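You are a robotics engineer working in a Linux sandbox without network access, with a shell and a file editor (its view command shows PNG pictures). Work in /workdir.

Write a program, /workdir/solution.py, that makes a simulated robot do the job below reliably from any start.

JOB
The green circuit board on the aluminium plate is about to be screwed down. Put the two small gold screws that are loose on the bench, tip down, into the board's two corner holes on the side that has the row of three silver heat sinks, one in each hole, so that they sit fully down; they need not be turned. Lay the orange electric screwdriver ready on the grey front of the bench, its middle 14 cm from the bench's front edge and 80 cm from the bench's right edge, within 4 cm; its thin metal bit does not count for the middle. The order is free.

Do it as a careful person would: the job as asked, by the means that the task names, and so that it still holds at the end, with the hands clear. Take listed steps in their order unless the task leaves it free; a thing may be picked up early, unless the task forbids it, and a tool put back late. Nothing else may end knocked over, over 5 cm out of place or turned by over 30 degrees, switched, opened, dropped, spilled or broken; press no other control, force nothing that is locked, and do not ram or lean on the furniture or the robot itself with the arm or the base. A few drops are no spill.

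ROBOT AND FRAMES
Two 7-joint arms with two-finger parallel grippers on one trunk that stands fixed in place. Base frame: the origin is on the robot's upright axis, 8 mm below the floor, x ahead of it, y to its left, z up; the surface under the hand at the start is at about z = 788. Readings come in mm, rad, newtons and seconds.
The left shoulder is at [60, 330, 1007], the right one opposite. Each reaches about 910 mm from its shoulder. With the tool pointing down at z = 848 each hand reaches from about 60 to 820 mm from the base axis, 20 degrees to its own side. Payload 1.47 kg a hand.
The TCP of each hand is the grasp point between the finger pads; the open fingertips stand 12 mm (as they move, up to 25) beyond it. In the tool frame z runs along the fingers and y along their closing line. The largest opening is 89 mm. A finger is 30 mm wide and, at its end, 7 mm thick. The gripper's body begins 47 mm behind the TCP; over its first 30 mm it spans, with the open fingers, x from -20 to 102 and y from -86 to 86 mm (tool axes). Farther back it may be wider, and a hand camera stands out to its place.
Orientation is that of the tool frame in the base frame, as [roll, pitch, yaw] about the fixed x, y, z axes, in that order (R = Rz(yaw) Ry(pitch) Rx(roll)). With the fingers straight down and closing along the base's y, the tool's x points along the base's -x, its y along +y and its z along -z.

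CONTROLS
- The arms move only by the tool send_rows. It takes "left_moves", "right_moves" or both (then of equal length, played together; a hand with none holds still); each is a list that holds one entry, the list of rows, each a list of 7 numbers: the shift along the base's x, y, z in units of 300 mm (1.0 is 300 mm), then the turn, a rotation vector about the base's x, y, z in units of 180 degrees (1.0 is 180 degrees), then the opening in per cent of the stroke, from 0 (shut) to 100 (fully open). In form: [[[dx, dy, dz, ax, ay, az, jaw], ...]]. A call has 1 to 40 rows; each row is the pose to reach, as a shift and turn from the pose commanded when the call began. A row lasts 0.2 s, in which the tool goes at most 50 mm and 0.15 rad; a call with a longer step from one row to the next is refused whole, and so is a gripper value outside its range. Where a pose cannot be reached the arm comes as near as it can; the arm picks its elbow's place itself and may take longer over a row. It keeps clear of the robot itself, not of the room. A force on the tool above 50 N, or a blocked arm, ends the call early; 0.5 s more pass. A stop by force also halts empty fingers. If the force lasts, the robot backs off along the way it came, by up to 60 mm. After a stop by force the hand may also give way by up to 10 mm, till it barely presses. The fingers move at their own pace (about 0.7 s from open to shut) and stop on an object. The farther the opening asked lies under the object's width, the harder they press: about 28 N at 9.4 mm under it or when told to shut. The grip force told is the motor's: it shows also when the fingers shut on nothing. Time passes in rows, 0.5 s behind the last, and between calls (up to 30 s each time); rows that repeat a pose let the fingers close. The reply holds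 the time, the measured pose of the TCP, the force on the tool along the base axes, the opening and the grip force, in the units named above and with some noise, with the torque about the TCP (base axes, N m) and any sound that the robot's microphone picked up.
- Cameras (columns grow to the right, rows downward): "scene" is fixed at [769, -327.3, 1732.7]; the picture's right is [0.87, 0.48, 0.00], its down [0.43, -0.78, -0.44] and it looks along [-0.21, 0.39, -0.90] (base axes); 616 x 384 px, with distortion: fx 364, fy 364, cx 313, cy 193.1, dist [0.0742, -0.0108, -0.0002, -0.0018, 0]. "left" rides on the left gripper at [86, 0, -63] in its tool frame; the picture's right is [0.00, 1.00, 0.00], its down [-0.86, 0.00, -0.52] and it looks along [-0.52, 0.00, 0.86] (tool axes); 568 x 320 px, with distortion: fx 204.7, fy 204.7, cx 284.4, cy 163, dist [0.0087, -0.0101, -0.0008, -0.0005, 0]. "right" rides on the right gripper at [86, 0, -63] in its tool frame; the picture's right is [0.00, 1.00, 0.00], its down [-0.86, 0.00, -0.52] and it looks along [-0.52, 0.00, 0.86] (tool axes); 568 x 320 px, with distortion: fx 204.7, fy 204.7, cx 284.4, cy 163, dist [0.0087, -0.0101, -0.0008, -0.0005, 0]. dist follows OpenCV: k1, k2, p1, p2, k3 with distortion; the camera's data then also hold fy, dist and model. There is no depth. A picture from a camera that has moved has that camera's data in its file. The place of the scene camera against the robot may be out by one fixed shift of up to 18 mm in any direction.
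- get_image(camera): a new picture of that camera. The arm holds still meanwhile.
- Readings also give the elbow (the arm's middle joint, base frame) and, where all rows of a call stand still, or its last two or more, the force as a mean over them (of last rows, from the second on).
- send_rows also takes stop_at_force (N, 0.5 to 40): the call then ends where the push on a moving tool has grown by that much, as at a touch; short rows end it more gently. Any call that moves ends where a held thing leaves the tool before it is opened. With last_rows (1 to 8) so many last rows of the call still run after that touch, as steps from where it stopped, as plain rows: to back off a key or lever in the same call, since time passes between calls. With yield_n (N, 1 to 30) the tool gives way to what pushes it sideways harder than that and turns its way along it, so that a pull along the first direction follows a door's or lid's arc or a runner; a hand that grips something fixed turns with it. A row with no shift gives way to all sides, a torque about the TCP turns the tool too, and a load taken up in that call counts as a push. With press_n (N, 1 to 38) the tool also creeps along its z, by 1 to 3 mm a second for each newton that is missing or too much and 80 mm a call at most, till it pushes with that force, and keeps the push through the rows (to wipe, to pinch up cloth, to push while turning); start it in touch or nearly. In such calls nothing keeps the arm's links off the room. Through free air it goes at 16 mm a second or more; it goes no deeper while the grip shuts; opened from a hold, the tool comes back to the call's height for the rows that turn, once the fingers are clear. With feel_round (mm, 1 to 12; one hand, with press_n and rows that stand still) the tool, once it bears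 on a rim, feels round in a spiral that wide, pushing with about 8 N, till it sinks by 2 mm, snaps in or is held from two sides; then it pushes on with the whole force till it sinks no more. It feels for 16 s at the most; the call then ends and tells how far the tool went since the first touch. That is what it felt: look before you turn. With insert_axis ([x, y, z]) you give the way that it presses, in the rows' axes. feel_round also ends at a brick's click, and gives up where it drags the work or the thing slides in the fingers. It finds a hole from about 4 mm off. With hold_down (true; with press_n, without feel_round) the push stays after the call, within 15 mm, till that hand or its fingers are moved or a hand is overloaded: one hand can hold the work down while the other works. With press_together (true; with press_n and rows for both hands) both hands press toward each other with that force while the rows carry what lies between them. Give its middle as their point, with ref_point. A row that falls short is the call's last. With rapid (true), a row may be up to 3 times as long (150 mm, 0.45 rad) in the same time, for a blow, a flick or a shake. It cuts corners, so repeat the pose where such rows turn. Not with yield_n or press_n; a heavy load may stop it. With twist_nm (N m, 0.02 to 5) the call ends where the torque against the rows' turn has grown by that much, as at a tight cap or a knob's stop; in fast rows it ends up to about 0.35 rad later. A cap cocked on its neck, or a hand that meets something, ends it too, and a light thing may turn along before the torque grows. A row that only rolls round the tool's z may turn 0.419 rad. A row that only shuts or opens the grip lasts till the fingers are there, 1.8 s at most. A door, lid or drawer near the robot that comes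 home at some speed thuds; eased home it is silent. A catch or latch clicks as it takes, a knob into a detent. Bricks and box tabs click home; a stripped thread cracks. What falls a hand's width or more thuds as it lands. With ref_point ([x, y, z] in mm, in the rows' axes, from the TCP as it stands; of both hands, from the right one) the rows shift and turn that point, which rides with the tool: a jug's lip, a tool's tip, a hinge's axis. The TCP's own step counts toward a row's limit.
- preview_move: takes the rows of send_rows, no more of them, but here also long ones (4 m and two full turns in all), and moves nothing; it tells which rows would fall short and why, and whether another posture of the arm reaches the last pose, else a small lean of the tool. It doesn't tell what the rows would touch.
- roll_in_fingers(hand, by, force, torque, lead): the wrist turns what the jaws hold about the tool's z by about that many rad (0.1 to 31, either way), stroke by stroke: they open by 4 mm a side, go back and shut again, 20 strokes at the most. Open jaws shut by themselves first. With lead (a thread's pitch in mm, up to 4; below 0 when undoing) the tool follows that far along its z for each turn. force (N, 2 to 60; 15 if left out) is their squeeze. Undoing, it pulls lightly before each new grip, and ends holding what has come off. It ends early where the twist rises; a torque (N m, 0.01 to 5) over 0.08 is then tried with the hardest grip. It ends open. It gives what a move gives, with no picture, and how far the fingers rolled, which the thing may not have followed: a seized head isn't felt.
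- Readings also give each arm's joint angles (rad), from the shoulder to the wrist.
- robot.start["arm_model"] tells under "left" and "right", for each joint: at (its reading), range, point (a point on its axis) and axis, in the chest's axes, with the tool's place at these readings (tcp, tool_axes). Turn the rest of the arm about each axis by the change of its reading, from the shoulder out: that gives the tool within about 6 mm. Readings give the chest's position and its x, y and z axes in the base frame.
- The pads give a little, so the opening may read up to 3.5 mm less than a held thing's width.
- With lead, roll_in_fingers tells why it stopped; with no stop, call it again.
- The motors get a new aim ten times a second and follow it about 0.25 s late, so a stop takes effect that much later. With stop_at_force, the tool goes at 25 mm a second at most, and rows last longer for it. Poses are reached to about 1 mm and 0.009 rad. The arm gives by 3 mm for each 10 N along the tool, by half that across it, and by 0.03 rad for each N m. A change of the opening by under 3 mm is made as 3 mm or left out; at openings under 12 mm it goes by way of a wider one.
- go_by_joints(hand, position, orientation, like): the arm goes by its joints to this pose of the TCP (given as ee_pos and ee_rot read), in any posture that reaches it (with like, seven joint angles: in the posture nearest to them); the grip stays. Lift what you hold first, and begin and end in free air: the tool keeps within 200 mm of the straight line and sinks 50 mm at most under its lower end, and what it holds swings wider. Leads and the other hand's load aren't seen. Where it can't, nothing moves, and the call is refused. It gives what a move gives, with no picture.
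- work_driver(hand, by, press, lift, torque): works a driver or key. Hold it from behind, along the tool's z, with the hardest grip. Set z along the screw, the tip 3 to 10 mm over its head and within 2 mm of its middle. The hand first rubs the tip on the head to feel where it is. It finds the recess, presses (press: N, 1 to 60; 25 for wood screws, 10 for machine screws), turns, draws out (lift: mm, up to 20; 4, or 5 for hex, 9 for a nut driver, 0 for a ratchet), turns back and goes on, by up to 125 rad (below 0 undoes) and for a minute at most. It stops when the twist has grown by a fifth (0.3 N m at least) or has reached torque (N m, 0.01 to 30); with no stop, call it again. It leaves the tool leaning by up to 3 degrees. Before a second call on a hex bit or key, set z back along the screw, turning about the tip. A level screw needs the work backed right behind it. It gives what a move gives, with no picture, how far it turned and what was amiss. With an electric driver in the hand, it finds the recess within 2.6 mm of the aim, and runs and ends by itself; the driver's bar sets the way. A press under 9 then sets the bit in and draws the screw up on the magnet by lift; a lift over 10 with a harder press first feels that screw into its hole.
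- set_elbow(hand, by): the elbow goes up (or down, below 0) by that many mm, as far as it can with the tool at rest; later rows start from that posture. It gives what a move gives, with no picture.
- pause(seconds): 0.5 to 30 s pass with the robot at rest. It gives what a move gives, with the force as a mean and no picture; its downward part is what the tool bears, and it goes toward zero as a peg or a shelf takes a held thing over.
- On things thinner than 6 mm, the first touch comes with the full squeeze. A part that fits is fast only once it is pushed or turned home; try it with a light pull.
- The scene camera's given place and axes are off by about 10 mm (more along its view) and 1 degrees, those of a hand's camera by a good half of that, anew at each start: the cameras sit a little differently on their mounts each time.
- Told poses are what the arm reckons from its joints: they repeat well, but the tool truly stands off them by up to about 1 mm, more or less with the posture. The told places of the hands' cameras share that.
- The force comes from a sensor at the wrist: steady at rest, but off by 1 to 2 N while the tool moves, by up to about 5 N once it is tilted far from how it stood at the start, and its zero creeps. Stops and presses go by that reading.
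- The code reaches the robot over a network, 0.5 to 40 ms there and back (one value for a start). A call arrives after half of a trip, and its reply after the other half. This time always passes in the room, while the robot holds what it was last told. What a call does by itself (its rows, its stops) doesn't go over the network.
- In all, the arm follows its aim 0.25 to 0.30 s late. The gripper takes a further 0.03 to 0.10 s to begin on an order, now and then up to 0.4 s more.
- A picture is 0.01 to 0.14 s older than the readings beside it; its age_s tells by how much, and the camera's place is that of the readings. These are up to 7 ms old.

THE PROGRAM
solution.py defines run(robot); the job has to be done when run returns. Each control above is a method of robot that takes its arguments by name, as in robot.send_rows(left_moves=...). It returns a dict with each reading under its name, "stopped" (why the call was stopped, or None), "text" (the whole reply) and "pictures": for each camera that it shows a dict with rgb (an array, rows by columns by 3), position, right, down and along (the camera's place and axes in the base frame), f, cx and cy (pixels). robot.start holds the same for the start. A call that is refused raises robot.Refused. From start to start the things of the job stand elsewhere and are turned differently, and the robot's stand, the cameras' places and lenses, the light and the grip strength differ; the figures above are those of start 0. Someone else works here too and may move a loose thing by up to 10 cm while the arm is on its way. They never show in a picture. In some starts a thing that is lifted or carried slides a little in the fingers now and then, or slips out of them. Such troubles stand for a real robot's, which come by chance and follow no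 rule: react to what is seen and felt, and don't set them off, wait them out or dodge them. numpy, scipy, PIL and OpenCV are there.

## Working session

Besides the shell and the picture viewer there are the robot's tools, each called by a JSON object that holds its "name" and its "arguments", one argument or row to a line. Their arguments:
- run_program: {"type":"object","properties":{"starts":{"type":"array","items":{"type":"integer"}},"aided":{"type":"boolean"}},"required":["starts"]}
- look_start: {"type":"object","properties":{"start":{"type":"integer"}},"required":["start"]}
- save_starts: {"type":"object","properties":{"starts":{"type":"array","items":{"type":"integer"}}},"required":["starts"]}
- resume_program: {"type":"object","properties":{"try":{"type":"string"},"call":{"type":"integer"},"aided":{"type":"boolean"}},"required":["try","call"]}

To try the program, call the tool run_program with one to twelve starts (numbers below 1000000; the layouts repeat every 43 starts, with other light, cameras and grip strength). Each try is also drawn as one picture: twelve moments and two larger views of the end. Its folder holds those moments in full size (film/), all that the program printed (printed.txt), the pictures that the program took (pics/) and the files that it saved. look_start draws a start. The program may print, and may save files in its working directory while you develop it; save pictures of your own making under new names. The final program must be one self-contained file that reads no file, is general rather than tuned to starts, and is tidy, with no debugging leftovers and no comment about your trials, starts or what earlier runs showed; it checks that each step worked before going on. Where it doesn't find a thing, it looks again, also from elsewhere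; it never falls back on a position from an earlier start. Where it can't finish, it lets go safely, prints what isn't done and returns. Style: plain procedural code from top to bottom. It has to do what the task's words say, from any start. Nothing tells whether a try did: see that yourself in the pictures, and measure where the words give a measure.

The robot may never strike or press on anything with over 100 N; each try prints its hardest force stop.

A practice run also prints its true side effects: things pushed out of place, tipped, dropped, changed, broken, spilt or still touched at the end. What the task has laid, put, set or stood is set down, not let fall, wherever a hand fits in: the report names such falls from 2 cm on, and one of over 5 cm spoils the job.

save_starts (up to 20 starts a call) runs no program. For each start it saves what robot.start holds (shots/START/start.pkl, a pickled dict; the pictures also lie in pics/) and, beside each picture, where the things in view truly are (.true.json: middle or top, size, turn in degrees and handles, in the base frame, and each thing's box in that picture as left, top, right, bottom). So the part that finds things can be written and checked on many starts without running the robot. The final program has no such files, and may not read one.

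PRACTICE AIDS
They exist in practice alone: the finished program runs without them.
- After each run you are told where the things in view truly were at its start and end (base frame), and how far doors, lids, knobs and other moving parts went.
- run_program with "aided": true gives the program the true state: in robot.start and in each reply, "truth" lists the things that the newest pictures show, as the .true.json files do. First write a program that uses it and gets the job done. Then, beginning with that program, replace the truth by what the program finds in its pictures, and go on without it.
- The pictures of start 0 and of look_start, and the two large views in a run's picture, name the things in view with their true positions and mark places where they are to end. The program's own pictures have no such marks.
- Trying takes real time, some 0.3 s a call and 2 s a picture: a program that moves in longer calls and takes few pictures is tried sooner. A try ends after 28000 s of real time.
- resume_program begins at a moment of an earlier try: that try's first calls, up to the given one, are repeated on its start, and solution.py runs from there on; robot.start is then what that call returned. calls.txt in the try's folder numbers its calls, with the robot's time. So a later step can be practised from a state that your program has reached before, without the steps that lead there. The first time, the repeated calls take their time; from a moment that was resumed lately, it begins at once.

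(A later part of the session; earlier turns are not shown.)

```bash
cd /workdir && cat build.sh && wc -l src/*.py && cat src/a_head.py src/b_vision.py
```

```text
#!/bin/sh
cd /workdir
if [ "$1" = final ]; then cat src/[a-y]_*.py | grep -v "# DEV$" > solution.py; else cat src/[a-y]_*.py $1 src/z_dev.py > solution.py; fi
python3 -m py_compile solution.py && wc -l solution.py
   47 src/a_head.py
  274 src/b_vision.py
  160 src/c_motion.py
  219 src/d_screws.py
   72 src/e_driver.py
   29 src/f_run.py
   40 src/z_dev.py
  841 total
"""Put the two loose screws into the board's corner holes and lay the electric driver ready.

Lengths are in mm and angles in rad, in the base frame unless a name or comment says otherwise.
"""
from types import SimpleNamespace

import cv2
import numpy as np
from scipy import ndimage
from scipy.optimize import least_squares
from scipy.spatial.transform import Rotation
from scipy.stats import siegelslopes

# The robot
SIDE = {"left": 1, "right": -1}
UP = np.array([0.0, 0.0, 1.0])
SHOULDER_X, SHOULDER_Y = 60.0, 330.0
ELBOW_OUT = [-1.2, 0.8, 1.6, 2.0, -0.8, 1.2, -2.2]  # leaves shoulder and wrist room to turn
REACH = 705.0            # level distance from the shoulder with the tool upright
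WRIST_TO_TIPS = 272.0
OPEN, NARROW, SHUT = 100, 15, 0
FORK = 7.5               # leaves a gap a little under the width of a screw's washer
TIPS = 24.7              # fingertips beyond the TCP when nearly shut
TIPS_OPEN = 12.0
TCP = np.zeros(3)
PINCH = np.array([-10.0, 0.0, TIPS])  # near the fingers' far edge, to keep off the heat sinks
EDGE_PINCH = np.array([-13.5, 0.0, TIPS])  # for a screw on or against the board
ROUGH_BENCH_Z = 785.0    # only for aiming the first pictures

# The things
CORNERS = {"left": 0, "right": 2}  # their places in the board's row of three holes
HOLE_SPAN = 167.0        # between the corner holes
PLATE_HEIGHT = 2.0       # the aluminium plate over the bench
BOARD_HEIGHT = 10.5      # the holes' solder rings over the bench
RIM = 1.5                # fingertips that rest on the board, over the rings
SINK_HEIGHT = 56.0       # the heat sinks' tops over the board
HEAD_HEIGHT = 0.8        # where a standing screw's gold patch appears, over its seat
SHANK = 8.0              # a held screw's tip beyond the fingertips
ON_RIM = 3.3             # so far off the hole's middle, the rim carries a screw's washer
FORK_HEIGHT = 2.1        # fingertips that guide a screw's head, over the board
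SEATED = 3.0             # the head of a screw that is fully down stands less high over the board
DRIVER_RADIUS = 22.0
ORANGE_TO_MIDDLE = 42.0  # from the middle of the orange housing to that of the whole driver
GRIP_TO_MIDDLE = 12.0    # keeps the fingers behind the driver's trigger
FROM_FRONT, FROM_RIGHT = 140.0, 800.0

TRIES = 10               # rounds of looking and acting for each part of the job

# ---------------------------------------------------------------- camera geometry
# A picture carries "fix": the shift from the camera's told place to its true one.

def heading(yaw):
    return np.array([np.cos(yaw), np.sin(yaw), 0.0])


def level_axes(yaw):
    return Rotation.from_euler("z", yaw).as_matrix()


def board_yaw(holes):
    across = holes[0] - holes[2]
    return np.arctan2(-across[0], across[1])


def camera_pose(pic):
    axes = np.column_stack([pic["right"], pic["down"], pic["along"]])
    return pic["position"] + axes @ pic["fix"], axes


def project(pic, points):
    """Pixels of base-frame points; far outside the picture where the lens can't see them."""
    centre, axes = camera_pose(pic)
    local = (np.asarray(points, float) - centre) @ axes
    depth = np.maximum(local[..., 2], 1e-3)
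    x, y = local[..., 0] / depth, local[..., 1] / depth
    k1, k2, p1, p2, k3 = pic["dist"]
    r2 = x * x + y * y
    gain = 1 + r2 * (k1 + r2 * (k2 + r2 * k3))
    u = pic["cx"] + pic["f"] * (x * gain + 2 * p1 * x * y + p2 * (r2 + 2 * x * x))
    v = pic["cy"] + pic["fy"] * (y * gain + p1 * (r2 + 2 * y * y) + 2 * p2 * x * y)
    return np.where((r2 < 3.5)[..., None], np.stack([u, v], -1), -1000.0)


def on_plane(pic, pixels, point, normal=UP):
    """Where the rays through the pixels meet a plane."""
    centre, axes = camera_pose(pic)
    matrix = np.array([[pic["f"], 0, pic["cx"]], [0, pic["fy"], pic["cy"]], [0, 0, 1]])
    pixels = np.asarray(pixels, float)
    flat = cv2.undistortPoints(pixels.reshape(-1, 1, 2), matrix, np.array(pic["dist"], float))
    rays = np.insert(flat.reshape(pixels.shape), 2, 1.0, axis=-1) @ axes.T
    return centre + rays * ((point - centre) @ normal / (rays @ normal))[..., None]


def plan_view(pic, centre, yaw, half_x, half_y, step):
    """The picture laid on a level plane: colours, base-frame points and their pixels."""
    xs = np.arange(-round(half_x / step), round(half_x / step) + 1) * step
    ys = np.arange(-round(half_y / step), round(half_y / step) + 1) * step
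    grid = np.stack(np.broadcast_arrays(xs[:, None], ys[None, :], 0.0), -1)
    points = centre + grid @ level_axes(yaw).T
    pixels = project(pic, points).astype(np.float32)
    return cv2.remap(pic["colour"], pixels, None, cv2.INTER_CUBIC).clip(0), points, pixels


def log_ratio(colour, a, b):
    return np.log((colour[..., a] + 8) / (colour[..., b] + 8))


def blobs(mask):
    """The connected parts of a mask as index pairs, largest first."""
    labels, _ = ndimage.label(mask, np.ones((3, 3)))
    return sorted(ndimage.value_indices(labels, ignore_value=0).values(), key=lambda b: -len(b[0]))


def morph(mask, operation, size):
    disc = cv2.getStructuringElement(cv2.MORPH_ELLIPSE, (size, size))
    return cv2.morphologyEx(mask.astype(np.uint8), operation, disc) > 0


# ---------------------------------------------------------------- finding things in a picture

def grey_balance(pic):
    """Channel gains that make the bench front, which fills the picture's top, neutral."""
    grey = np.median(pic["rgb"][:120, 150:-150].reshape(-1, 3), axis=0)
    return (grey.mean() / grey).astype(np.float32)


def see_fingertips(pic):
    """The pixel in the middle of each finger's near end edge, against the plain bench."""
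    grey = pic["colour"].mean(2)
    top, left = 155, 120
    window = grey[top:245, left:-left]
    dark, light = np.percentile(window, 2), np.median(window)
    parts = [b for b in blobs(window < dark + 0.4 * (light - dark)) if b[0].max() == len(window) - 1]
    tips = []
    for rows, cols in parts[:2]:
        row, col = top + rows.min(), left + round(cols[rows <= rows.min() + 1].mean())
        strip = grey[row - 5:row + 5, col - 2:col + 3].mean(1)
        light, dark = strip[:2].mean(), strip[-2:].mean()
        if light - dark < 10:
            return None
        v = row + 4.5 - ((light - strip) / (light - dark)).sum()
        line = cv2.getRectSubPix(grey, (21, 1), (float(col), float(v + 1.2)))[0]
        weight = np.clip((light - line) / (light - dark) - 0.25, 1e-6, 0.5)
        tips.append((col + np.average(np.arange(-10, 11), weights=weight), v))
    return np.array(sorted(tips)) if len(tips) == 2 else None


def see_board(pic, z):
    """Roughly the middle of the near edge of the largest circuit-board green patch."""
    colour, points, _ = plan_view(pic, [*(pic["position"][:2] + [200, 0]), z], 0, 260, 450, 2)
    green = (log_ratio(colour, 1, 0) > 0.65) & (log_ratio(colour, 1, 2) > 0.3)
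    for part in blobs(morph(green, cv2.MORPH_DILATE, 25)):
        patch = points[part][green[part]]
        edge = patch[patch[:, 0] < np.percentile(patch[:, 0], 2) + 30]
        low, high = np.percentile(edge[:, 1], [1, 99])
        if len(patch) > 200 and 110 < high - low < 240:
            return np.array([np.median(edge[:, 0]), (low + high) / 2, z])
    return None


def ring_match(colour, step):
    """How much each place of a plan view looks like a hole in its bright solder ring."""
    reach = round(4.8 / step)
    radius = np.hypot(*np.mgrid[-reach:reach + 1, -reach:reach + 1]) * step
    ring = cv2.GaussianBlur(((radius > 2) & (radius < 4)).astype(np.float32), (0, 0), 0.5 / step)
    score = cv2.matchTemplate(colour[..., 0].copy(), ring, cv2.TM_CCOEFF_NORMED,
                              mask=(radius < 4.8).astype(np.float32))
    return np.pad(np.where(np.abs(score) <= 1, score, 0), reach)


def see_hole_row(pic, near):
    """The left, middle and right hole along an edge of the board; their span tells how far off they are."""
    step = 0.5
    colour, points, _ = plan_view(pic, near, 0, 70, 150, step)
    score = ring_match(colour, step)
    green = cv2.blur((log_ratio(colour, 1, 0) > 0.4).astype(np.float32), (31, 31))
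    peaks = (score == ndimage.maximum_filter(score, 13)) & (score > 0.55) & (green > 0.15)
    places, scores = points[peaks], score[peaks]
    centre, _ = camera_pose(pic)
    best, row = 0, None
    for i, j in np.argwhere(places[:, None, 1] - places[None, :, 1] > 0.7 * HOLE_SPAN):
        off_middle = np.linalg.norm(places - (places[i] + places[j]) / 2, axis=1)
        trio = [i, off_middle.argmin(), j]
        span = np.linalg.norm(places[i] - places[j])
        if abs(span / HOLE_SPAN - 1) < 0.2 and off_middle.min() < 2.5 and scores[trio].sum() > best:
            best, row = scores[trio].sum(), centre + (places[trio] - centre) * HOLE_SPAN / span
    return row


def count_heat_sinks(pic, holes):
    """How many bright blocks stand side by side right behind a row of holes."""
    yaw = board_yaw(holes)
    colour, _, _ = plan_view(pic, holes[1] + 35 * heading(yaw) + SINK_HEIGHT * UP, yaw, 6, 90, 1)
    brightness = np.median(colour.min(2), axis=0, keepdims=True)
    return sum(len(cols) > 25 for _, cols in blobs(brightness > 0.85 * np.median(brightness)))


def see_hole(pic, near, within):
    """The middle of an empty hole that lies within some mm of a point, at that point's height."""
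    step = 0.1
    colour, points, _ = plan_view(pic, near, 0, within + 4.8, within + 4.8, step)
    score = ring_match(colour, step)
    best = np.unravel_index(score.argmax(), score.shape)
    if score[best] < 0.7 or np.abs(points[best] - near).max() > within - step:
        return None
    return points[best].copy()


def goldness(pic):
    """How much yellower each pixel is than its surroundings."""
    warm = log_ratio(pic["colour"], 0, 2)
    coded = np.clip(warm * 60 + 128, 0, 255).astype(np.uint8)
    return warm - ((cv2.medianBlur(coded, 61) - 127.5) / 60).clip(-0.1)


def see_screws(pic, z):
    """The middles, at a height, of the screw-sized gold patches with no other gold round them."""
    gold = goldness(pic)
    centre, axes = camera_pose(pic)
    golden = np.argwhere(gold > 0.2)
    found = []
    for rows, cols in blobs(gold > 0.2):
        if len(rows) < 6:
            break
        peak = np.percentile(gold[rows, cols], 90)
        core = gold[rows, cols] > 0.45 * peak
        rows, cols = rows[core], cols[core]
        point = on_plane(pic, [cols.mean(), rows.mean()], z * UP)
        mm = (point - centre) @ axes[:, 2] / pic["f"]
        red, green, blue = pic["colour"][rows, cols].mean(0)
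        if peak > 0.35 and 0 < mm < 2 and 15 < len(rows) * mm * mm < 130 and green - blue > 0.35 * (red - blue):
            away = np.linalg.norm(golden - [rows.mean(), cols.mean()], axis=1) * mm
            if np.sum((away > 12) & (away < 22)) * mm * mm < 45:
                found.append(point)
    return found


def see_screw(pic, near, within):
    """The screw that stands within some mm of a point."""
    close = [point for point in see_screws(pic, near[2]) if np.linalg.norm(point - near) < within]
    return close[0] if close else None


def see_shank(pic, screw):
    """Whether a screw shows its shank. One that stands tip down shows only its round head."""
    pixels = np.argwhere(goldness(pic) > 0.3)[:, ::-1]
    pixels = pixels[np.linalg.norm(pixels - project(pic, screw), axis=1) < 18]
    short, long = np.sqrt(np.linalg.eigvalsh(np.cov(pixels.T)))
    note("shank", round(long / short, 2))  # DEV
    return long > 1.45 * short


def see_slide(pic, grip, axes):
    """How far a screw in the gap between the fingers has slid from where it was gripped."""
    pixels = np.argwhere(goldness(pic) > 0.35)[:, ::-1]
    pixels = pixels[np.all(np.abs(pixels - project(pic, grip)) < [6, 20], axis=1)]
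    if len(pixels) < 30:
        return np.inf
    ends = np.percentile((on_plane(pic, pixels, grip + 2 * axes[:, 2], axes[:, 2]) - grip) @ axes[:, 0], [3, 97])
    return abs(ends.mean())


def see_driver(pic, bench_z):
    """The driver's middle and the yaw in which its bit points, away from the orange housing."""
    step = 1.5
    centre, axes = camera_pose(pic)
    under = np.array([*(centre + 200 * axes[:, 2])[:2], bench_z + DRIVER_RADIUS])
    colour, points, _ = plan_view(pic, under, 0, 400, 400, step)
    redness, yellowness = log_ratio(colour, 0, 1), log_ratio(colour, 1, 2)
    orange = (redness > 0.25) & (yellowness > 0.25 * redness) & (yellowness < 1.1 * redness)
    for rows, cols in blobs(orange & (redness > 0.4)):
        if len(rows) * step * step < 1500:
            break
        hull = cv2.convexHull(np.column_stack([cols, rows]).astype(np.int32))
        patch = points[cv2.fillConvexPoly(np.zeros(orange.shape, np.uint8), hull, 1) > 0]
        along = np.append(np.linalg.eigh(np.cov(patch[:, :2].T))[1][:, 1], 0)
        frame = np.column_stack([along, np.cross(UP, along), UP])
        low, high = np.percentile(patch @ frame, [0.5, 99.5], axis=0)
        length, width, _ = high - low
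        if not (110 < length < 170 and 35 < width < 85):
            continue
        middle = frame @ (low + high) / 2
        ahead, aside, _ = ((points[redness > 0.25] - middle) @ frame).T
        grip_rings = (np.abs(aside) < 20) & (np.abs(np.abs(ahead) - length / 2 - 45) < 35)
        vote = np.sign(ahead[grip_rings]).sum()
        if abs(vote) * step * step > 60:
            along = along * np.sign(vote)
            return middle + ORANGE_TO_MIDDLE * along, np.arctan2(along[1], along[0])
    return None


def see_bench_corner(pics, bench_z):
    """The front right corner and the yaw of the bench, from the blue-green sheet that ends there."""
    step = 3
    sheet, seen = False, False
    for pic in pics:
        colour, points, pixels = plan_view(pic, [400, -600, bench_z], 0, 400, 750, step)
        u, v = pixels[..., 0], pixels[..., 1]
        beside_fingers = (v < 185) | (np.abs(u - pic["cx"]) > 220)
        clear = (u > 2) & (u < pic["rgb"].shape[1] - 3) & (v > 2) & (v < 280) & beside_fingers
        smooth = cv2.blur(colour, (3, 3))
        teal = ((log_ratio(smooth, 1, 0) > 0.1) & (log_ratio(smooth, 2, 0) > 0.1)
                & (np.abs(log_ratio(smooth, 2, 1)) < 0.14))
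        sheet, seen = sheet | (teal & clear), seen | clear
    parts = blobs(morph(morph(sheet, cv2.MORPH_CLOSE, 5), cv2.MORPH_OPEN, 9))
    if not parts:
        return None
    rows, cols = parts[0]
    seen = morph(seen, cv2.MORPH_ERODE, 11)
    front = [(rows[cols == c].min(), c) for c in np.unique(cols)]
    right = [(r, cols[rows == r].min()) for r in np.unique(rows)]
    front, right = (np.array([points[cell] for cell in edge if seen[cell]]) for edge in (front, right))
    if len(front) * step < 400 or len(right) * step < 150:
        return None
    yaw = -np.arctan(siegelslopes(front[:, 0], front[:, 1])[0])
    depth, side = (front @ level_axes(yaw))[:, 0], (right @ level_axes(yaw))[:, 1]
    corner = np.array([np.median(depth), np.median(side), bench_z])
    if (np.abs(depth - corner[0]) < 10).sum() * step < 350 or (np.abs(side - corner[1]) < 12).sum() * step < 150:
        return None
    return level_axes(yaw) @ corner, yaw
```

```bash
cd /workdir && cat src/c_motion.py src/d_screws.py
```

```text
# ---------------------------------------------------------------- moving and looking
# "bot" holds the robot, its newest readings and all that has been measured so far.

def tool_axes(yaw, lean=0.0):
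    """Fingers down with the camera looking along yaw; lean tips the fingers that way too."""
    return Rotation.from_euler("yz", [np.pi - lean, yaw]).as_matrix()


def pose(bot, hand):
    axes = Rotation.from_euler("xyz", bot.now[hand + "_ee_rot"]).as_matrix()
    return np.array(bot.now[hand + "_ee_pos"], float), axes


def where(bot, hand, spot):
    """The base-frame place of a spot that is given in the tool frame."""
    tcp, axes = pose(bot, hand)
    return tcp + np.asarray(spot) @ axes.T


def from_shoulder(hand, point):
    """Level distance and direction of a point from a shoulder."""
    x, y = point[0] - SHOULDER_X, point[1] - SIDE[hand] * SHOULDER_Y
    return np.hypot(x, y), np.arctan2(y, x)


def within_reach(hand, point):
    distance, direction = from_shoulder(hand, point)
    return point - max(0.0, distance - REACH + 60) * heading(direction)


def play(bot, hand, shifts, turns=0.0, **options):
    shifts = np.asarray(shifts, float)
    jaws = np.full(len(shifts), bot.jaw[hand])
    rows = np.column_stack([shifts / 300, np.broadcast_to(turns, shifts.shape) / np.pi, jaws])
    bot.now = bot.robot.send_rows(**{hand + "_moves": [rows.tolist()]}, **options)


def move(bot, hand, point, axes=None, spot=TCP, pace=40.0):
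    """Bring a spot of the tool to a point in a straight line, at pace mm a row."""
    for _ in range(3):
        tcp, now = pose(bot, hand)
        axes = now if axes is None else axes
        shift, turn = point - axes @ spot - tcp, Rotation.from_matrix(axes @ now.T).as_rotvec()
        count = min(40, 1 + int(max(np.linalg.norm(shift), 330 * np.linalg.norm(turn)) / pace))
        part = np.arange(1, count + 1)[:, None] / count
        play(bot, hand, part * shift, part * turn)
        if bot.now["stopped"]:
            raise RuntimeError(f"the {hand} hand was stopped: {bot.now['stopped']}")
        if np.linalg.norm(where(bot, hand, spot) - point) < 4:
            return
    raise RuntimeError(f"the {hand} hand can't reach {np.round(point)}")


def rise(bot, hand, by, pace=40.0):
    move(bot, hand, pose(bot, hand)[0] + by * UP, pace=pace)


def settle(bot, hand, point, spot):
    """Bring a spot exactly over a point. The arm ignores tiny steps, so each is made as a hop."""
    for _ in range(8):
        error = point - where(bot, hand, spot)
        if np.linalg.norm(error[:2]) < 0.25 and abs(error[2]) < 1:
            return
        play(bot, hand, 0.6 * error + np.outer([3, 3, 3, 0, 0, 0], UP))


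def creep(bot, hand, shift, pace, force):
    """Shift the tool slowly and stop at a force; tells whether it met something."""
    count = min(40, int(np.ceil(np.linalg.norm(shift) / pace)))
    play(bot, hand, np.outer(np.arange(1, count + 1) / count, shift), stop_at_force=force)
    return bot.now["stopped"] is not None


def touch_down(bot, hand, depth, pace=1.0, force=3.0):
    return creep(bot, hand, depth * pose(bot, hand)[1][:, 2], pace, force)


def set_jaw(bot, hand, opening):
    bot.jaw[hand] = opening
    play(bot, hand, np.zeros((3, 3)))
    return bot.now[hand + "_width"]


def swing(bot, hand, point, axes):
    """Back away from the bench, then go a long way through free air and arrive with the elbow out."""
    tcp, _ = pose(bot, hand)
    if tcp[2] < bot.bench_z + 160:
        rise(bot, hand, 25, pace=10)
        move(bot, hand, np.array([0.8 * tcp[0] + 80, tcp[1], bot.bench_z + 180]))
    bot.now = bot.robot.go_by_joints(
        hand=hand, position=np.asarray(point, float).tolist(),
        orientation=Rotation.from_matrix(axes).as_euler("xyz").tolist(), like=ELBOW_OUT)
    if bot.now["stopped"]:
        raise RuntimeError(f"the {hand} hand was stopped: {bot.now['stopped']}")


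def make_room(bot, for_hand=None):
    """Take every other hand out of the way, to its own side."""
    for hand in sorted(SIDE, key=lambda hand: -SIDE[hand] * pose(bot, hand)[0][1]):
        rest = [330, SIDE[hand] * 450, bot.bench_z + 275]
        if hand != for_hand and np.linalg.norm(pose(bot, hand)[0] - rest) > 30:
            swing(bot, hand, rest, tool_axes(SIDE[hand] * 0.8))


def let_go(bot):
    """Set down whatever a hand holds, and open the fingers."""
    for hand in SIDE:
        if bot.jaw[hand] == SHUT:
            width = set_jaw(bot, hand, SHUT)
            if width > 2:
                touch_down(bot, hand, max(10, pose(bot, hand)[0][2] - bot.bench_z - 15))
            set_jaw(bot, hand, NARROW if width < 10 else OPEN)


def look(bot, hand):
    """A picture from a hand's camera, once the arm has come to rest."""
    bot.now = bot.robot.pause(seconds=0.6)
    pic = dict(bot.robot.get_image(camera=hand)["pictures"][hand])
    if hand not in bot.gain:
        bot.gain[hand] = grey_balance(pic)
    pic.update(fix=bot.fix.get(hand, np.zeros(3)), colour=pic["rgb"] * bot.gain[hand])
    return pic


def find_board(bot, hand):
    for x, y in ((420, 100), (480, -20), (480, 220), (380, 0)):
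        swing(bot, hand, [x, y, bot.bench_z + 215], tool_axes(0, 0.2))
        board = see_board(look(bot, hand), bot.bench_z + BOARD_HEIGHT)
        if board is not None:
            return board
    raise RuntimeError("the circuit board is nowhere to be seen")


def locate_camera(bot, hand, over):
    """Find how far a camera sits off its told place, from the fingertips seen against bare bench."""
    swing(bot, hand, over + 200 * UP, tool_axes(0))
    for back, aside in ((0, 0), (30, 40), (60, -40), (20, 80)):
        move(bot, hand, over + [-back, aside, 100])
        sightings = []
        for opening, tips in ((OPEN, TIPS_OPEN), (NARROW, TIPS)):
            half = set_jaw(bot, hand, opening) / 2 + 4.5
            pic = look(bot, hand)
            corners = where(bot, hand, [[15, -half, tips], [15, half, tips]])
            sightings.append((pic, corners, see_fingertips(pic)))
        if all(seen is not None for _, _, seen in sightings):
            fit = least_squares(lambda fix: np.ravel(
                [project({**pic, "fix": fix}, corners) - seen for pic, corners, seen in sightings]), np.zeros(3))
            if np.abs(fit.fun).max() < 2.5:
                bot.fix[hand] = fit.x
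                return
    raise RuntimeError(f"the {hand} camera doesn't show the fingertips clearly")


def take_hand(bot, hand):
    """Make a hand ready to work alone."""
    make_room(bot, hand)
    if hand not in bot.fix:
        locate_camera(bot, hand, within_reach(hand, find_board(bot, hand) - [180, 0, BOARD_HEIGHT]))


# ---------------------------------------------------------------- the screws

def find_holes(bot, hand):
    """The row of holes before the three heat sinks, first from high up and then from close by."""
    middle = find_board(bot, hand)
    for height, lean, sinks_in_view in ((130, 0.5, True), (60, 0.35, False)):
        for back, aside in ((30, 0), (45, 25), (35, -25)):
            move(bot, hand, middle + [-back, aside, height], tool_axes(0, lean))
            pic = look(bot, hand)
            holes = see_hole_row(pic, middle)
            if holes is not None and (not sinks_in_view or count_heat_sinks(pic, holes) == 3):
                break
        else:
            raise RuntimeError("no row of holes is to be seen before three heat sinks")
        middle = holes[1]
    bot.bench_z = middle[2] - BOARD_HEIGHT
    return holes


def measure_hole(bot, corner):
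    """The exact place of a hole, seen between the fingertips while they rest on the board."""
    if bot.row is None:
        take_hand(bot, "left")
        bot.row = find_holes(bot, "left")
    place, yaw = bot.row[CORNERS[corner]], board_yaw(bot.row)
    hand = min(SIDE, key=lambda hand: max(REACH - 30, from_shoulder(hand, place)[0]))
    distance, direction = from_shoulder(hand, place)
    axes = tool_axes(yaw, lean=max(0.0, distance - REACH) / (WRIST_TO_TIPS * np.cos(direction - yaw)))
    take_hand(bot, hand)
    swing(bot, hand, place + [-120, 0, 170], axes)
    set_jaw(bot, hand, NARROW)
    move(bot, hand, place, axes, PINCH + [-30, 0, 35])
    pic = look(bot, hand)
    place = see_hole(pic, place, 5)
    if place is not None:
        move(bot, hand, place, axes, PINCH + [-1, 0, 7], pace=10)
        if touch_down(bot, hand, 12):
            pic = look(bot, hand)
            place[2] = where(bot, hand, PINCH + [5, 0, 0])[2] - RIM
            place = see_hole(pic, place, 5)
            rise(bot, hand, 10)
            if place is not None:
                bot.bench_z = place[2] - BOARD_HEIGHT
                return SimpleNamespace(hand=hand, place=place, axes=axes, seated=None,
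                                       side=SIDE[corner], inward=-SIDE[corner] * axes[:, 1])
    bot.row = None
    raise RuntimeError("the hole isn't where it was seen")


def from_row(bot, point):
    """How far a point lies beyond the row of holes, and to the left of its middle."""
    return ((point - bot.row[1]) @ level_axes(board_yaw(bot.row)))[:2]


def choose_screw(bot, hole, pic):
    """Of the loose screws in a picture, the one at a hole, else the one farthest to its side."""
    loose = []
    for screw in see_screws(pic, hole.place[2] + RIM + HEAD_HEIGHT):
        ahead, aside = from_row(bot, screw)
        if np.hypot(ahead, aside + hole.side * HOLE_SPAN / 2) < 15:
            continue  # it belongs to the other corner
        if ahead < -11 or abs(aside) > HOLE_SPAN / 2 + 8:
            ground = bot.bench_z + (PLATE_HEIGHT if ahead > -45 else 0)
            screw = on_plane(pic, project(pic, screw), (ground + HEAD_HEIGHT) * UP)
            ahead, aside = from_row(bot, screw)
        if -380 < ahead < 11 and -250 < aside < 310:
            loose.append((np.linalg.norm(screw - hole.place) < 15, aside * hole.side, screw))
    return max(loose, key=lambda entry: entry[:2])[2] if loose else None


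def find_screw(bot, hole):
    hand, yaw = hole.hand, board_yaw(bot.row)
    for ahead, aside in ((-150, 50), (-70, 130), (-70, -70), (-240, 150), (-240, -70)):
        over = bot.row[1] + level_axes(yaw) @ [ahead, aside, 170]
        swing(bot, hand, within_reach(hand, over), tool_axes(yaw))
        screw = choose_screw(bot, hole, look(bot, hand))
        if screw is not None:
            return screw
    raise RuntimeError("no loose screw is to be seen")


def follow_screw(pic, screw, within):
    screw = see_screw(pic, screw, within)
    if screw is None:
        raise RuntimeError("the screw isn't where it was seen")
    return screw


def topple_screw(bot, hand, screw, axes):
    """Push over a screw that isn't tip down, so that it comes to rest under its washer."""
    move(bot, hand, screw + 15 * UP, axes, PINCH + [5, 0, 0])
    touch_down(bot, hand, 20)
    rise(bot, hand, 2)
    creep(bot, hand, -12 * np.sign(from_row(bot, screw)[1]) * axes[:, 1], 0.5, 4)


def pinch_screw(bot, hand, screw, axes, spot):
    """Pinch a screw by its washer, with the fingertips on the ground. Gives the grip's spot."""
    move(bot, hand, screw + 65 * UP, axes, spot)
    screw = follow_screw(look(bot, hand), screw, 20)
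    move(bot, hand, screw + 15 * UP, axes, spot, pace=20)
    pic = look(bot, hand)
    screw = follow_screw(pic, screw, 8)
    if see_shank(pic, screw):
        topple_screw(bot, hand, screw, axes)
        raise RuntimeError("the screw isn't tip down")
    for height in [15] + [3.5] * 5:
        move(bot, hand, screw + height * UP, axes, spot, pace=5)
        settle(bot, hand, screw + height * UP, spot)
        if not touch_down(bot, hand, height + 6, 0.7) or where(bot, hand, spot)[2] > screw[2] + 5:
            raise RuntimeError("the fingers found no ground beside the screw")
        screw[2] = where(bot, hand, spot)[2] + HEAD_HEIGHT
        screw = follow_screw(look(bot, hand), screw, 6)
        tcp, now = pose(bot, hand)
        x, y, _ = (screw - tcp) @ now
        if abs(x - spot[0]) < 1.2 and abs(y) < 0.35:
            break
    set_jaw(bot, hand, SHUT)
    rise(bot, hand, 12, pace=3)
    if not 6 < bot.now[hand + "_width"] < 8:
        raise RuntimeError("the fingers got no hold of the screw")
    return np.array([x, 0, TIPS])


def fetch_screw(bot, hole, screw):
    """Bring a loose screw before a hole. Gives the grip's spot."""
    hand, upright = hole.hand, tool_axes(board_yaw(bot.row))
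    if from_row(bot, screw)[0] < -20:
        grip = pinch_screw(bot, hand, screw, upright, PINCH)
    else:
        grip = pinch_screw(bot, hand, screw, hole.axes, EDGE_PINCH)
    rise(bot, hand, 28)
    move(bot, hand, hole.place, upright, grip + [-110, 0, 30], pace=20)
    if see_slide(look(bot, hand), where(bot, hand, grip), upright) > 2:
        raise RuntimeError("the screw slid in the fingers")
    return grip


def stand_screw(bot, hole, grip):
    """Lower the screw till its washer rests on the hole's inner rim, with the fingers on the board."""
    hand, rim = hole.hand, hole.place + ON_RIM * hole.inward
    move(bot, hand, rim, hole.axes, grip + [-15, 0, SHANK + 14], pace=20)
    move(bot, hand, rim, hole.axes, grip + [0, 0, SHANK + 4], pace=5)
    for height in [SHANK + 2] + [RIM + 3] * 7:
        settle(bot, hand, rim, grip + [0, 0, height])
        touched = touch_down(bot, hand, height + 3, 0.7)
        miss = where(bot, hand, grip) - rim - RIM * UP
        if np.abs(miss[:2]).max() < 0.35:
            break
    if bot.now[hand + "_width"] < 6:
        raise RuntimeError("the screw slipped out of the fingers")
    if not touched or np.abs(miss).max() > 2.5:
        rise(bot, hand, 20, pace=5)
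        move(bot, hand, hole.place, hole.axes, grip + [-110, 0, 25], pace=20)
        raise RuntimeError("the screw didn't come down on the board")


def seat_screw(bot, hole):
    """Let go, and guide the screw down under fingers too close together to let it jump out."""
    hand = hole.hand
    washer = bot.now[hand + "_width"]
    set_jaw(bot, hand, NARROW)
    move(bot, hand, hole.place + ON_RIM * hole.inward + (RIM + 7) * UP, hole.axes, PINCH, pace=3)
    for _ in range(30):
        if 0.15 < washer - set_jaw(bot, hand, FORK) < 0.9:
            break
        set_jaw(bot, hand, NARROW)
    else:
        raise RuntimeError("the fingers don't stop at the gap that guides the screw")
    down, across, home = (ON_RIM, FORK_HEIGHT, 2), (-0.5, FORK_HEIGHT, 6), (0, -1, 2)
    for inward, height, force in (down, across, home):
        point = hole.place + inward * hole.inward + (RIM + height) * UP
        creep(bot, hand, point - where(bot, hand, PINCH), 0.3, force)
    set_jaw(bot, hand, NARROW)
    rise(bot, hand, 12, pace=3)


def feel_head(bot, hole):
    """How high the screw's head stands over the board, under a light press of the shut fingers."""
    set_jaw(bot, hole.hand, SHUT)
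    move(bot, hole.hand, hole.place, hole.axes, PINCH + [0, 0, RIM + 8], pace=3)
    touch_down(bot, hole.hand, 10, 0.5, force=4)
    height = where(bot, hole.hand, PINCH)[2] - hole.place[2] - RIM
    rise(bot, hole.hand, 10, pace=3)
    set_jaw(bot, hole.hand, NARROW)
    return height


def tend_hole(bot, corner):
    """True where a screw is seen and felt to be fully down in a corner hole; else puts one in."""
    if corner not in bot.holes:
        bot.holes[corner] = measure_hole(bot, corner)
    hole = bot.holes[corner]
    hand = hole.hand
    if np.linalg.norm(where(bot, hand, PINCH) - hole.place - 12 * UP) > 6:
        take_hand(bot, hand)
        swing(bot, hand, hole.place + [-120, 0, 170], hole.axes)
        set_jaw(bot, hand, NARROW)
        move(bot, hand, hole.place, hole.axes, PINCH + [-30, 0, 35])
    move(bot, hand, hole.place, hole.axes, PINCH + [0, 0, 14], pace=20)
    pic = look(bot, hand)
    screw = see_screw(pic, hole.place, 4)
    if screw is not None:
        if hole.seated is not None and np.linalg.norm(screw - hole.seated) < 1:
            return True
        if feel_head(bot, hole) < SEATED:
            hole.seated = screw
            return False
    screw = choose_screw(bot, hole, pic)
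    if screw is None:
        if see_hole(pic, hole.place, 3) is None:
            del bot.holes[corner]
            raise RuntimeError("neither the hole nor a screw is where the hole was")
        screw = find_screw(bot, hole)
    stand_screw(bot, hole, fetch_screw(bot, hole, screw))
    seat_screw(bot, hole)
    return False
```

```bash
cd /workdir && cat src/e_driver.py src/f_run.py src/z_dev.py; cat tmp/sum.py tmp/pics.py tmp/common.py
```

```text
# ---------------------------------------------------------------- the driver

def find_driver_place(bot):
    """Where the driver's middle belongs, measured from the bench's corner, and the bench's yaw."""
    for x in (430, 350, 500):
        pics = []
        for y in (-200, -480, -750):
            swing(bot, "right", [x, y, bot.bench_z + 290], tool_axes(-np.pi / 2, 0.15))
            pics.append(look(bot, "right"))
        found = see_bench_corner(pics, bot.bench_z)
        if found is not None:
            corner, yaw = found
            return corner + level_axes(yaw) @ [FROM_FRONT, FROM_RIGHT, DRIVER_RADIUS], yaw
    raise RuntimeError("the bench's front right corner is nowhere to be seen")


def find_driver(bot, around):
    for ahead, aside, yaw in ((120, -60, -1.2), (0, 40, -1.5), (200, -200, -0.8), (60, -260, -1.5), (120, 120, -1.0)):
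        swing(bot, "right", around + [ahead, aside, 220], tool_axes(yaw))
        found = see_driver(look(bot, "right"), bot.bench_z)
        if found is not None:
            return found
    raise RuntimeError("the electric driver is nowhere to be seen")


def follow_driver(bot, middle, yaw):
    """Hover along the driver, with the camera over its middle, till it is seen right there."""
    for _ in range(4):
        move(bot, "right", middle, tool_axes(yaw + np.pi), spot=[40, 0, 130])
        found = see_driver(look(bot, "right"), bot.bench_z)
        if found is None:
            break
        if np.linalg.norm(found[0] - middle) < 15 and heading(yaw) @ heading(found[1]) > 0.99:
            return found
        middle, yaw = found
    raise RuntimeError("the driver isn't where it was seen")


def tend_driver(bot):
    """True where the driver is seen in its place; else lays it there, along the front edge."""
    hand = "right"
    take_hand(bot, hand)
    if bot.driver_place is None:
        bot.driver_place = find_driver_place(bot)
    place, bench_yaw = bot.driver_place
    middle, yaw = find_driver(bot, place)
    set_jaw(bot, hand, OPEN)
    middle, yaw = follow_driver(bot, middle, yaw)
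    if np.linalg.norm(middle - place) < 15:
        return True

    grip = np.array([GRIP_TO_MIDDLE, 0, 6])  # the driver's middle in the tool frame
    move(bot, hand, middle + 55 * UP, tool_axes(yaw + np.pi), grip)
    found = see_driver(look(bot, hand), bot.bench_z)
    if found is None or np.any(np.abs((found[0] - middle) @ level_axes(yaw)) > [20, 8, 1]):
        raise RuntimeError("the driver isn't where it was seen")
    move(bot, hand, middle + 30 * UP, spot=grip)
    if touch_down(bot, hand, 30, pace=4, force=6):
        raise RuntimeError("the fingers met something beside the driver")
    if not 33 < set_jaw(bot, hand, SHUT) < 52:
        raise RuntimeError("the fingers got no hold of the driver")

    rise(bot, hand, 14, pace=4)
    overshoot = max(0.0, (middle - place) @ heading(bench_yaw) - 50)  # drawn clear of the board before it turns
    move(bot, hand, middle - overshoot * heading(bench_yaw) + 14 * UP, spot=grip, pace=15)
    move(bot, hand, place + 14 * UP, tool_axes(bench_yaw - np.pi / 2), grip, pace=15)
    touch_down(bot, hand, 18, force=8)
    set_jaw(bot, hand, OPEN)
    rise(bot, hand, 50, pace=10)
    return False


# ---------------------------------------------------------------- the job

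def see_through(bot, tend, *arguments):
    """Repeat a part of the job till it is seen to be done. Gives None then, else what was amiss."""
    for _ in range(TRIES):
        try:
            if tend(bot, *arguments):
                return None
            trouble = "it wasn't seen to be in place"
        except (RuntimeError, bot.robot.Refused) as error:
            trouble = str(error)
            note("TROUBLE", trouble)  # DEV
            let_go(bot)
    return trouble


def run(robot):
    bot = SimpleNamespace(robot=robot, now=robot.start, jaw=dict.fromkeys(SIDE, OPEN), gain={}, fix={},
                          bench_z=ROUGH_BENCH_Z, row=None, holes={}, driver_place=None)
    screws = [(f"the screw for the {corner} corner hole", tend_hole, corner) for corner in CORNERS]
    troubles = {}
    for name, *part in screws + [("the electric driver", tend_driver)] + screws:
        troubles[name] = see_through(bot, *part)
    troubles["taking the hands clear"] = see_through(bot, lambda bot: make_room(bot) is None)
    for name, trouble in troubles.items():
        if trouble:
            print(f"Not done: {name} ({trouble}).")


# ==== DEV ====
import pickle, sys, traceback, time
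np.set_printoptions(precision=2, suppress=True, linewidth=200)
LOG = []; NOTES = []
def note(*a): NOTES.append(f"[{len(LOG)}] " + " ".join(map(str, a)))
class Proxy:
    def __init__(s, r): s._r = r; s.start = r.start; s.Refused = r.Refused; s.last = {k: v for k, v in r.start.items() if k not in ('pictures',)}
    def __getattr__(s, name):
        f = getattr(s._r, name)
        def call(**kw):
            st = [fr.name for fr in traceback.extract_stack()[:-1] if fr.name not in ('wrapped', '<module>')]
            st = '>'.join(st[st.index('run') + 2:])
            try: r = f(**kw)
            except s.Refused as e:
                LOG.append(dict(name=name, kw=kw, st=st, refused=str(e), last=s.last)); raise
            if name != 'get_image': s.last = {k: v for k, v in r.items() if k != 'pictures'}
            LOG.append(dict(name=name, kw=kw, st=st, r=r, last=s.last, cam=kw.get('camera')))
            return r
        return call
STATE = {}
def trace(name):
    f = globals()[name]
    def wrapped(*a, **k):
        if a and hasattr(a[0], "robot"): STATE['bot'] = a[0]
        r = f(*a, **k); note(name, [x for x in a if isinstance(x, str)], '->', repr(r).replace('\n', '').replace('array', '').replace('  ', '')[:200]); STATE.setdefault(name, []).append((len(LOG), [x for x in a if isinstance(x, (str, np.ndarray, float, int)) or hasattr(x, "side")], r)); return r
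    globals()[name] = wrapped
for n in 'find_holes count_heat_sinks measure_hole find_screw pinch_screw see_slide feel_head choose_screw seat_screw find_driver_place see_driver'.split():
    if n in globals(): trace(n)
_run = run
def run(robot):
    try: _run(Proxy(robot))
    except Exception as e:
        note(traceback.format_exc()); print('EXC', repr(e))
    finally:
        b = STATE.pop('bot', None)
        if b: STATE['fix'] = b.fix; STATE['gain'] = b.gain
        STATE['truth'] = robot.start.get('truth')
        pickle.dump((LOG, STATE), open('log.pkl', 'wb')); open('notes.txt', 'w').write('\n'.join(NOTES) + '\n')
exec(open('/workdir/tmp/common.py').read())
np.set_printoptions(precision=1)
for d in sorted(glob.glob(f'/workdir/runs/{sys.argv[1]}_start*'),key=lambda d:int(d.split('start')[1])):
    L,ST=pickle.load(open(d+'/log.pkl','rb')); N=open(d+'/notes.txt').read().split('\n')
    T=[t for l in L if l['name']=='get_image' for t in l['r'].get('truth',[])]
    out=f"{d.split('start')[1]}: t={L[-1]['last']['time']:.0f}"
    if T:
        last=lambda n:[t for t in T if t['name']==n][-1]
        o=np.array(last('grey bench front')['top']); H=[np.array(last(f'near {c} screw hole')['top']) for c in('left','right')]
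        q=H[1]-o; B=level_axes(np.arctan2(q[1],q[0])-np.arctan2(-231,239))
        for h in H:
            s=[t for t in T if t['name']=='board screw' and np.linalg.norm(t['centre']-h)<40]
            out+=f" {(s[-1]['centre']-h).astype(int)}t{s[-1]['tilt']}" if s else ' none'
        dr=last('electric screwdriver'); out+=f" drv {((dr['centre']-o)@B-[0,-280,22]).round().astype(int)}t{dr['tilt']}"
        if 'find_driver_place' in ST: out+=f" goal {((ST['find_driver_place'][0][2][0]-o)@B-[0,-280,22]).round().astype(int)[:2]}"
    out+=f" slide {[round(float(r[2]),1) for r in ST.get('see_slide',[])]} feel {[round(float(r[2]),1) for r in ST.get('feel_head',[])]} seats {len(ST.get('seat_screw',[]))}"
    print(' '.join(out.split()).replace('[ ','[').replace(', ',','))
    for n in N:
        if 'TROUBLE' in n or 'Error' in n: print('    ',n[:170])
import sys; sys.path.insert(0,'/workdir/tmp')
from mont import *
# run cols scale crop idx...
L,ST=pickle.load(open('/workdir/runs/'+sys.argv[1]+'/log.pkl','rb'))
idx=[int(a) for a in sys.argv[5:]] or [i for i,l in enumerate(L) if l['name']=='get_image']
sc=float(sys.argv[3]); ims=[]
for i in idx:
    im=L[i]['r']['pictures'][L[i]['cam']]['rgb']
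    if sys.argv[4]=='c': im=im[160:260,235:335]
    im=cv2.resize(im,None,fx=sc,fy=sc,interpolation=cv2.INTER_CUBIC); cv2.putText(im,str(i),(3,14),0,.5,(255,255,0),1); ims.append(im)
mont(ims,int(sys.argv[2]))
import sys,glob,json; sys.path.insert(0,'/workdir/tmp')
from mont import *
for f in sorted(glob.glob('/workdir/src/[a-y]_*.py')): exec(compile(open(f).read(),f,'exec'))
np.set_printoptions(precision=3,suppress=True,linewidth=200)
def truth(r,name): return [t for t in r['truth'] if t['name']==name]
def prep(p,wb=None,fix=None):
    p=dict(p); p['fix']=np.zeros(3) if fix is None else fix; p['colour']=p['rgb']*(np.ones(3,np.float32) if wb is None else wb); return p
```

```bash
cd /workdir && cat runs/027_start56/notes.txt | cut -c1-220 | head -40; python3 tmp/l2.py 027_start56 112 128 | cut -c1-220; cat tmp/l2.py
```

```text
[23] count_heat_sinks [] -> 3
[26] find_holes ['left'] -> ([[666.41, 149.95, 782.82], [677.41,65.93, 782.82], [688.41, -15.59, 782.82]])
[38] measure_hole ['left'] -> namespace(hand='left', place=([665.31, 148.55, 783.09]), axes=([[-0.99, -0.13,0.], [-0.13,0.99,0.], [-0., -0., -1.]]), seated=None, side=1, inward=([ 0.13, -0.99,0.]))
[41] choose_screw [] -> None
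[46] choose_screw [] -> ([463.8 , 226.36, 773.39])
[46] find_screw [] -> ([463.8 , 226.36, 773.39])
[52] shank 1.04
[59] pinch_screw ['left'] -> ([-10.24, 0.,24.7 ])
[63] see_slide [] -> np.float64(0.6157515804923772)
[94] seat_screw [] -> None
[102] feel_head [] -> np.float64(2.23002696848323)
[126] TROUBLE the hole isn't where it was seen
[144] TROUBLE no row of holes is to be seen before three heat sinks
[158] TROUBLE no row of holes is to be seen before three heat sinks
[172] TROUBLE no row of holes is to be seen before three heat sinks
[186] TROUBLE no row of holes is to be seen before three heat sinks
[203] TROUBLE no row of holes is to be seen before three heat sinks
[217] TROUBLE no row of holes is to be seen before three heat sinks
[234] TROUBLE no row of holes is to be seen before three heat sinks
[251] TROUBLE no row of holes is to be seen before three heat sinks
[265] TROUBLE no row of holes is to be seen before three heat sinks
[277] find_driver_place [] -> (([460.17, -73.81, 794.59]), np.float64(0.0874953408023913))
[280] see_driver [] -> None
[283] see_driver [] -> (([ 633.61, -273.76,794.59]), np.float64(1.3067550899959952))
[287] see_driver [] -> (([ 644.1 , -281.62,794.59]), np.float64(1.1402244916278312))
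[290] see_driver [] -> (([ 644.3 , -281.14,794.59]), np.float64(1.1346601562854468))
[293] see_driver [] -> (([ 642.21, -285.28,794.59]), np.float64(1.1315239462615134))
[307] see_driver [] -> None
[310] see_driver [] -> (([459.65, -75.57, 794.59]), np.float64(1.6467878208269775))
[314] see_driver [] -> (([460.84, -75.47, 794.59]), np.float64(1.652790235954471))
[337] TROUBLE no row of holes is to be seen before three heat sinks
[351] TROUBLE no row of holes is to be seen before three heat sinks
[365] TROUBLE no row of holes is to be seen before three heat sinks
[379] TROUBLE no row of holes is to be seen before three heat sinks
[393] TROUBLE no row of holes is to be seen before three heat sinks
[407] TROUBLE no row of holes is to be seen before three heat sinks
[421] TROUBLE no row of holes is to be seen before three heat sinks
[438] TROUBLE no row of holes is to be seen before three heat sinks
[452] TROUBLE no row of holes is to be seen before three heat sinks
[469] TROUBLE no row of holes is to be seen before three heat sinks
112 locate_camera>move 155.9 w 88.7 0.0 [500.8  63.3 847.8] F [0.1, -0.1, -0.1] []  
113 locate_camera>set_jaw 157.0 w 88.7 0.1 [501.   63.  847.9] F [0.3, -0.2, -0.3] []  
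114 locate_camera>look 158.1 w 88.7 0.1 [501.1  63.  847.9] F [0.2, -0.1, -0.3] []  
116 locate_camera>set_jaw 159.9 w 12.8 0.1 [501.1  63.  847.9] F [0.2, -0.2, -0.3] [([481, 55, 770], 0, -85.0)]  
117 locate_camera>look 161.0 w 12.8 0.0 [501.1  63.  847.9] F [0.3, -0.2, -0.3] [([481, 55, 770], 0, -85.0)]  
119 rise>move 162.2 w 12.8 0.0 [501.8  62.1 873.4] F [0.3, -0.1, -0.2] []  
120 swing>move 163.2 w 12.8 0.1 [482.6  62.3 927.3] F [0.6, -0.3, -0.2] []  
121 measure_hole>swing 164.3 w 12.8 0.1 [578.1 -14.5 928. ] F [0.2, 0.0, 0.0] []  
122 measure_hole>set_jaw 165.5 w 12.8 0.1 [578.1 -14.5 928.1] F [0.1, -0.2, -0.2] []  
123 measure_hole>move 166.8 w 12.8 0.1 [658.8 -18.9 818.1] F [0.1, -0.1, -0.2] []  
124 measure_hole>look 168.0 w 12.8 0.1 [658.8 -19.3 817.8] F [0.1, -0.1, -0.1] []  
126 rise>move 169.2 w 12.8 0.2 [658.6 -19.3 843.2] F [0.1, -0.2, -0.1] []  
127 swing>move 170.3 w 12.8 0.0 [609.6 -20.1 926.8] F [0.2, -0.5, -0.4] []  
import sys,pickle,numpy as np
from scipy.spatial.transform import Rotation
L,ST=pickle.load(open('/workdir/runs/'+sys.argv[1]+'/log.pkl','rb'))
h="left"; a,b=int(sys.argv[2]),int(sys.argv[3])
for i,l in enumerate(L):
    if not a<=i<b or 'refused' in l or l['name']=='get_image': continue
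    kw=l['kw']; h=kw.get('hand') or kw.get('camera') or ('left' if 'left_moves' in kw else 'right' if 'right_moves' in kw else h); r=l['last']
    P=np.array(r[h+'_ee_pos']); R=Rotation.from_euler('xyz',r[h+'_ee_rot']).as_matrix(); Q=P+R@[-10,0,24.7]
    T=[t for t in l['r'].get('truth',[]) if t['name']=='board screw' and np.linalg.norm(t['centre']-Q)<90]
    print(i,'>'.join(l['st'].replace('>play','').split('>')[-2:]),r['time'],'w',r[h+'_width'],r[h+'_grasp_force'],Q.round(1),'F',r[h+'_force'],[(np.array(t['centre']).astype(int).tolist(),t['tilt'],t['yaw']) for t in T],(r['stopped'] or '')[:60],'THUD'*('thud' in r['text']))
```

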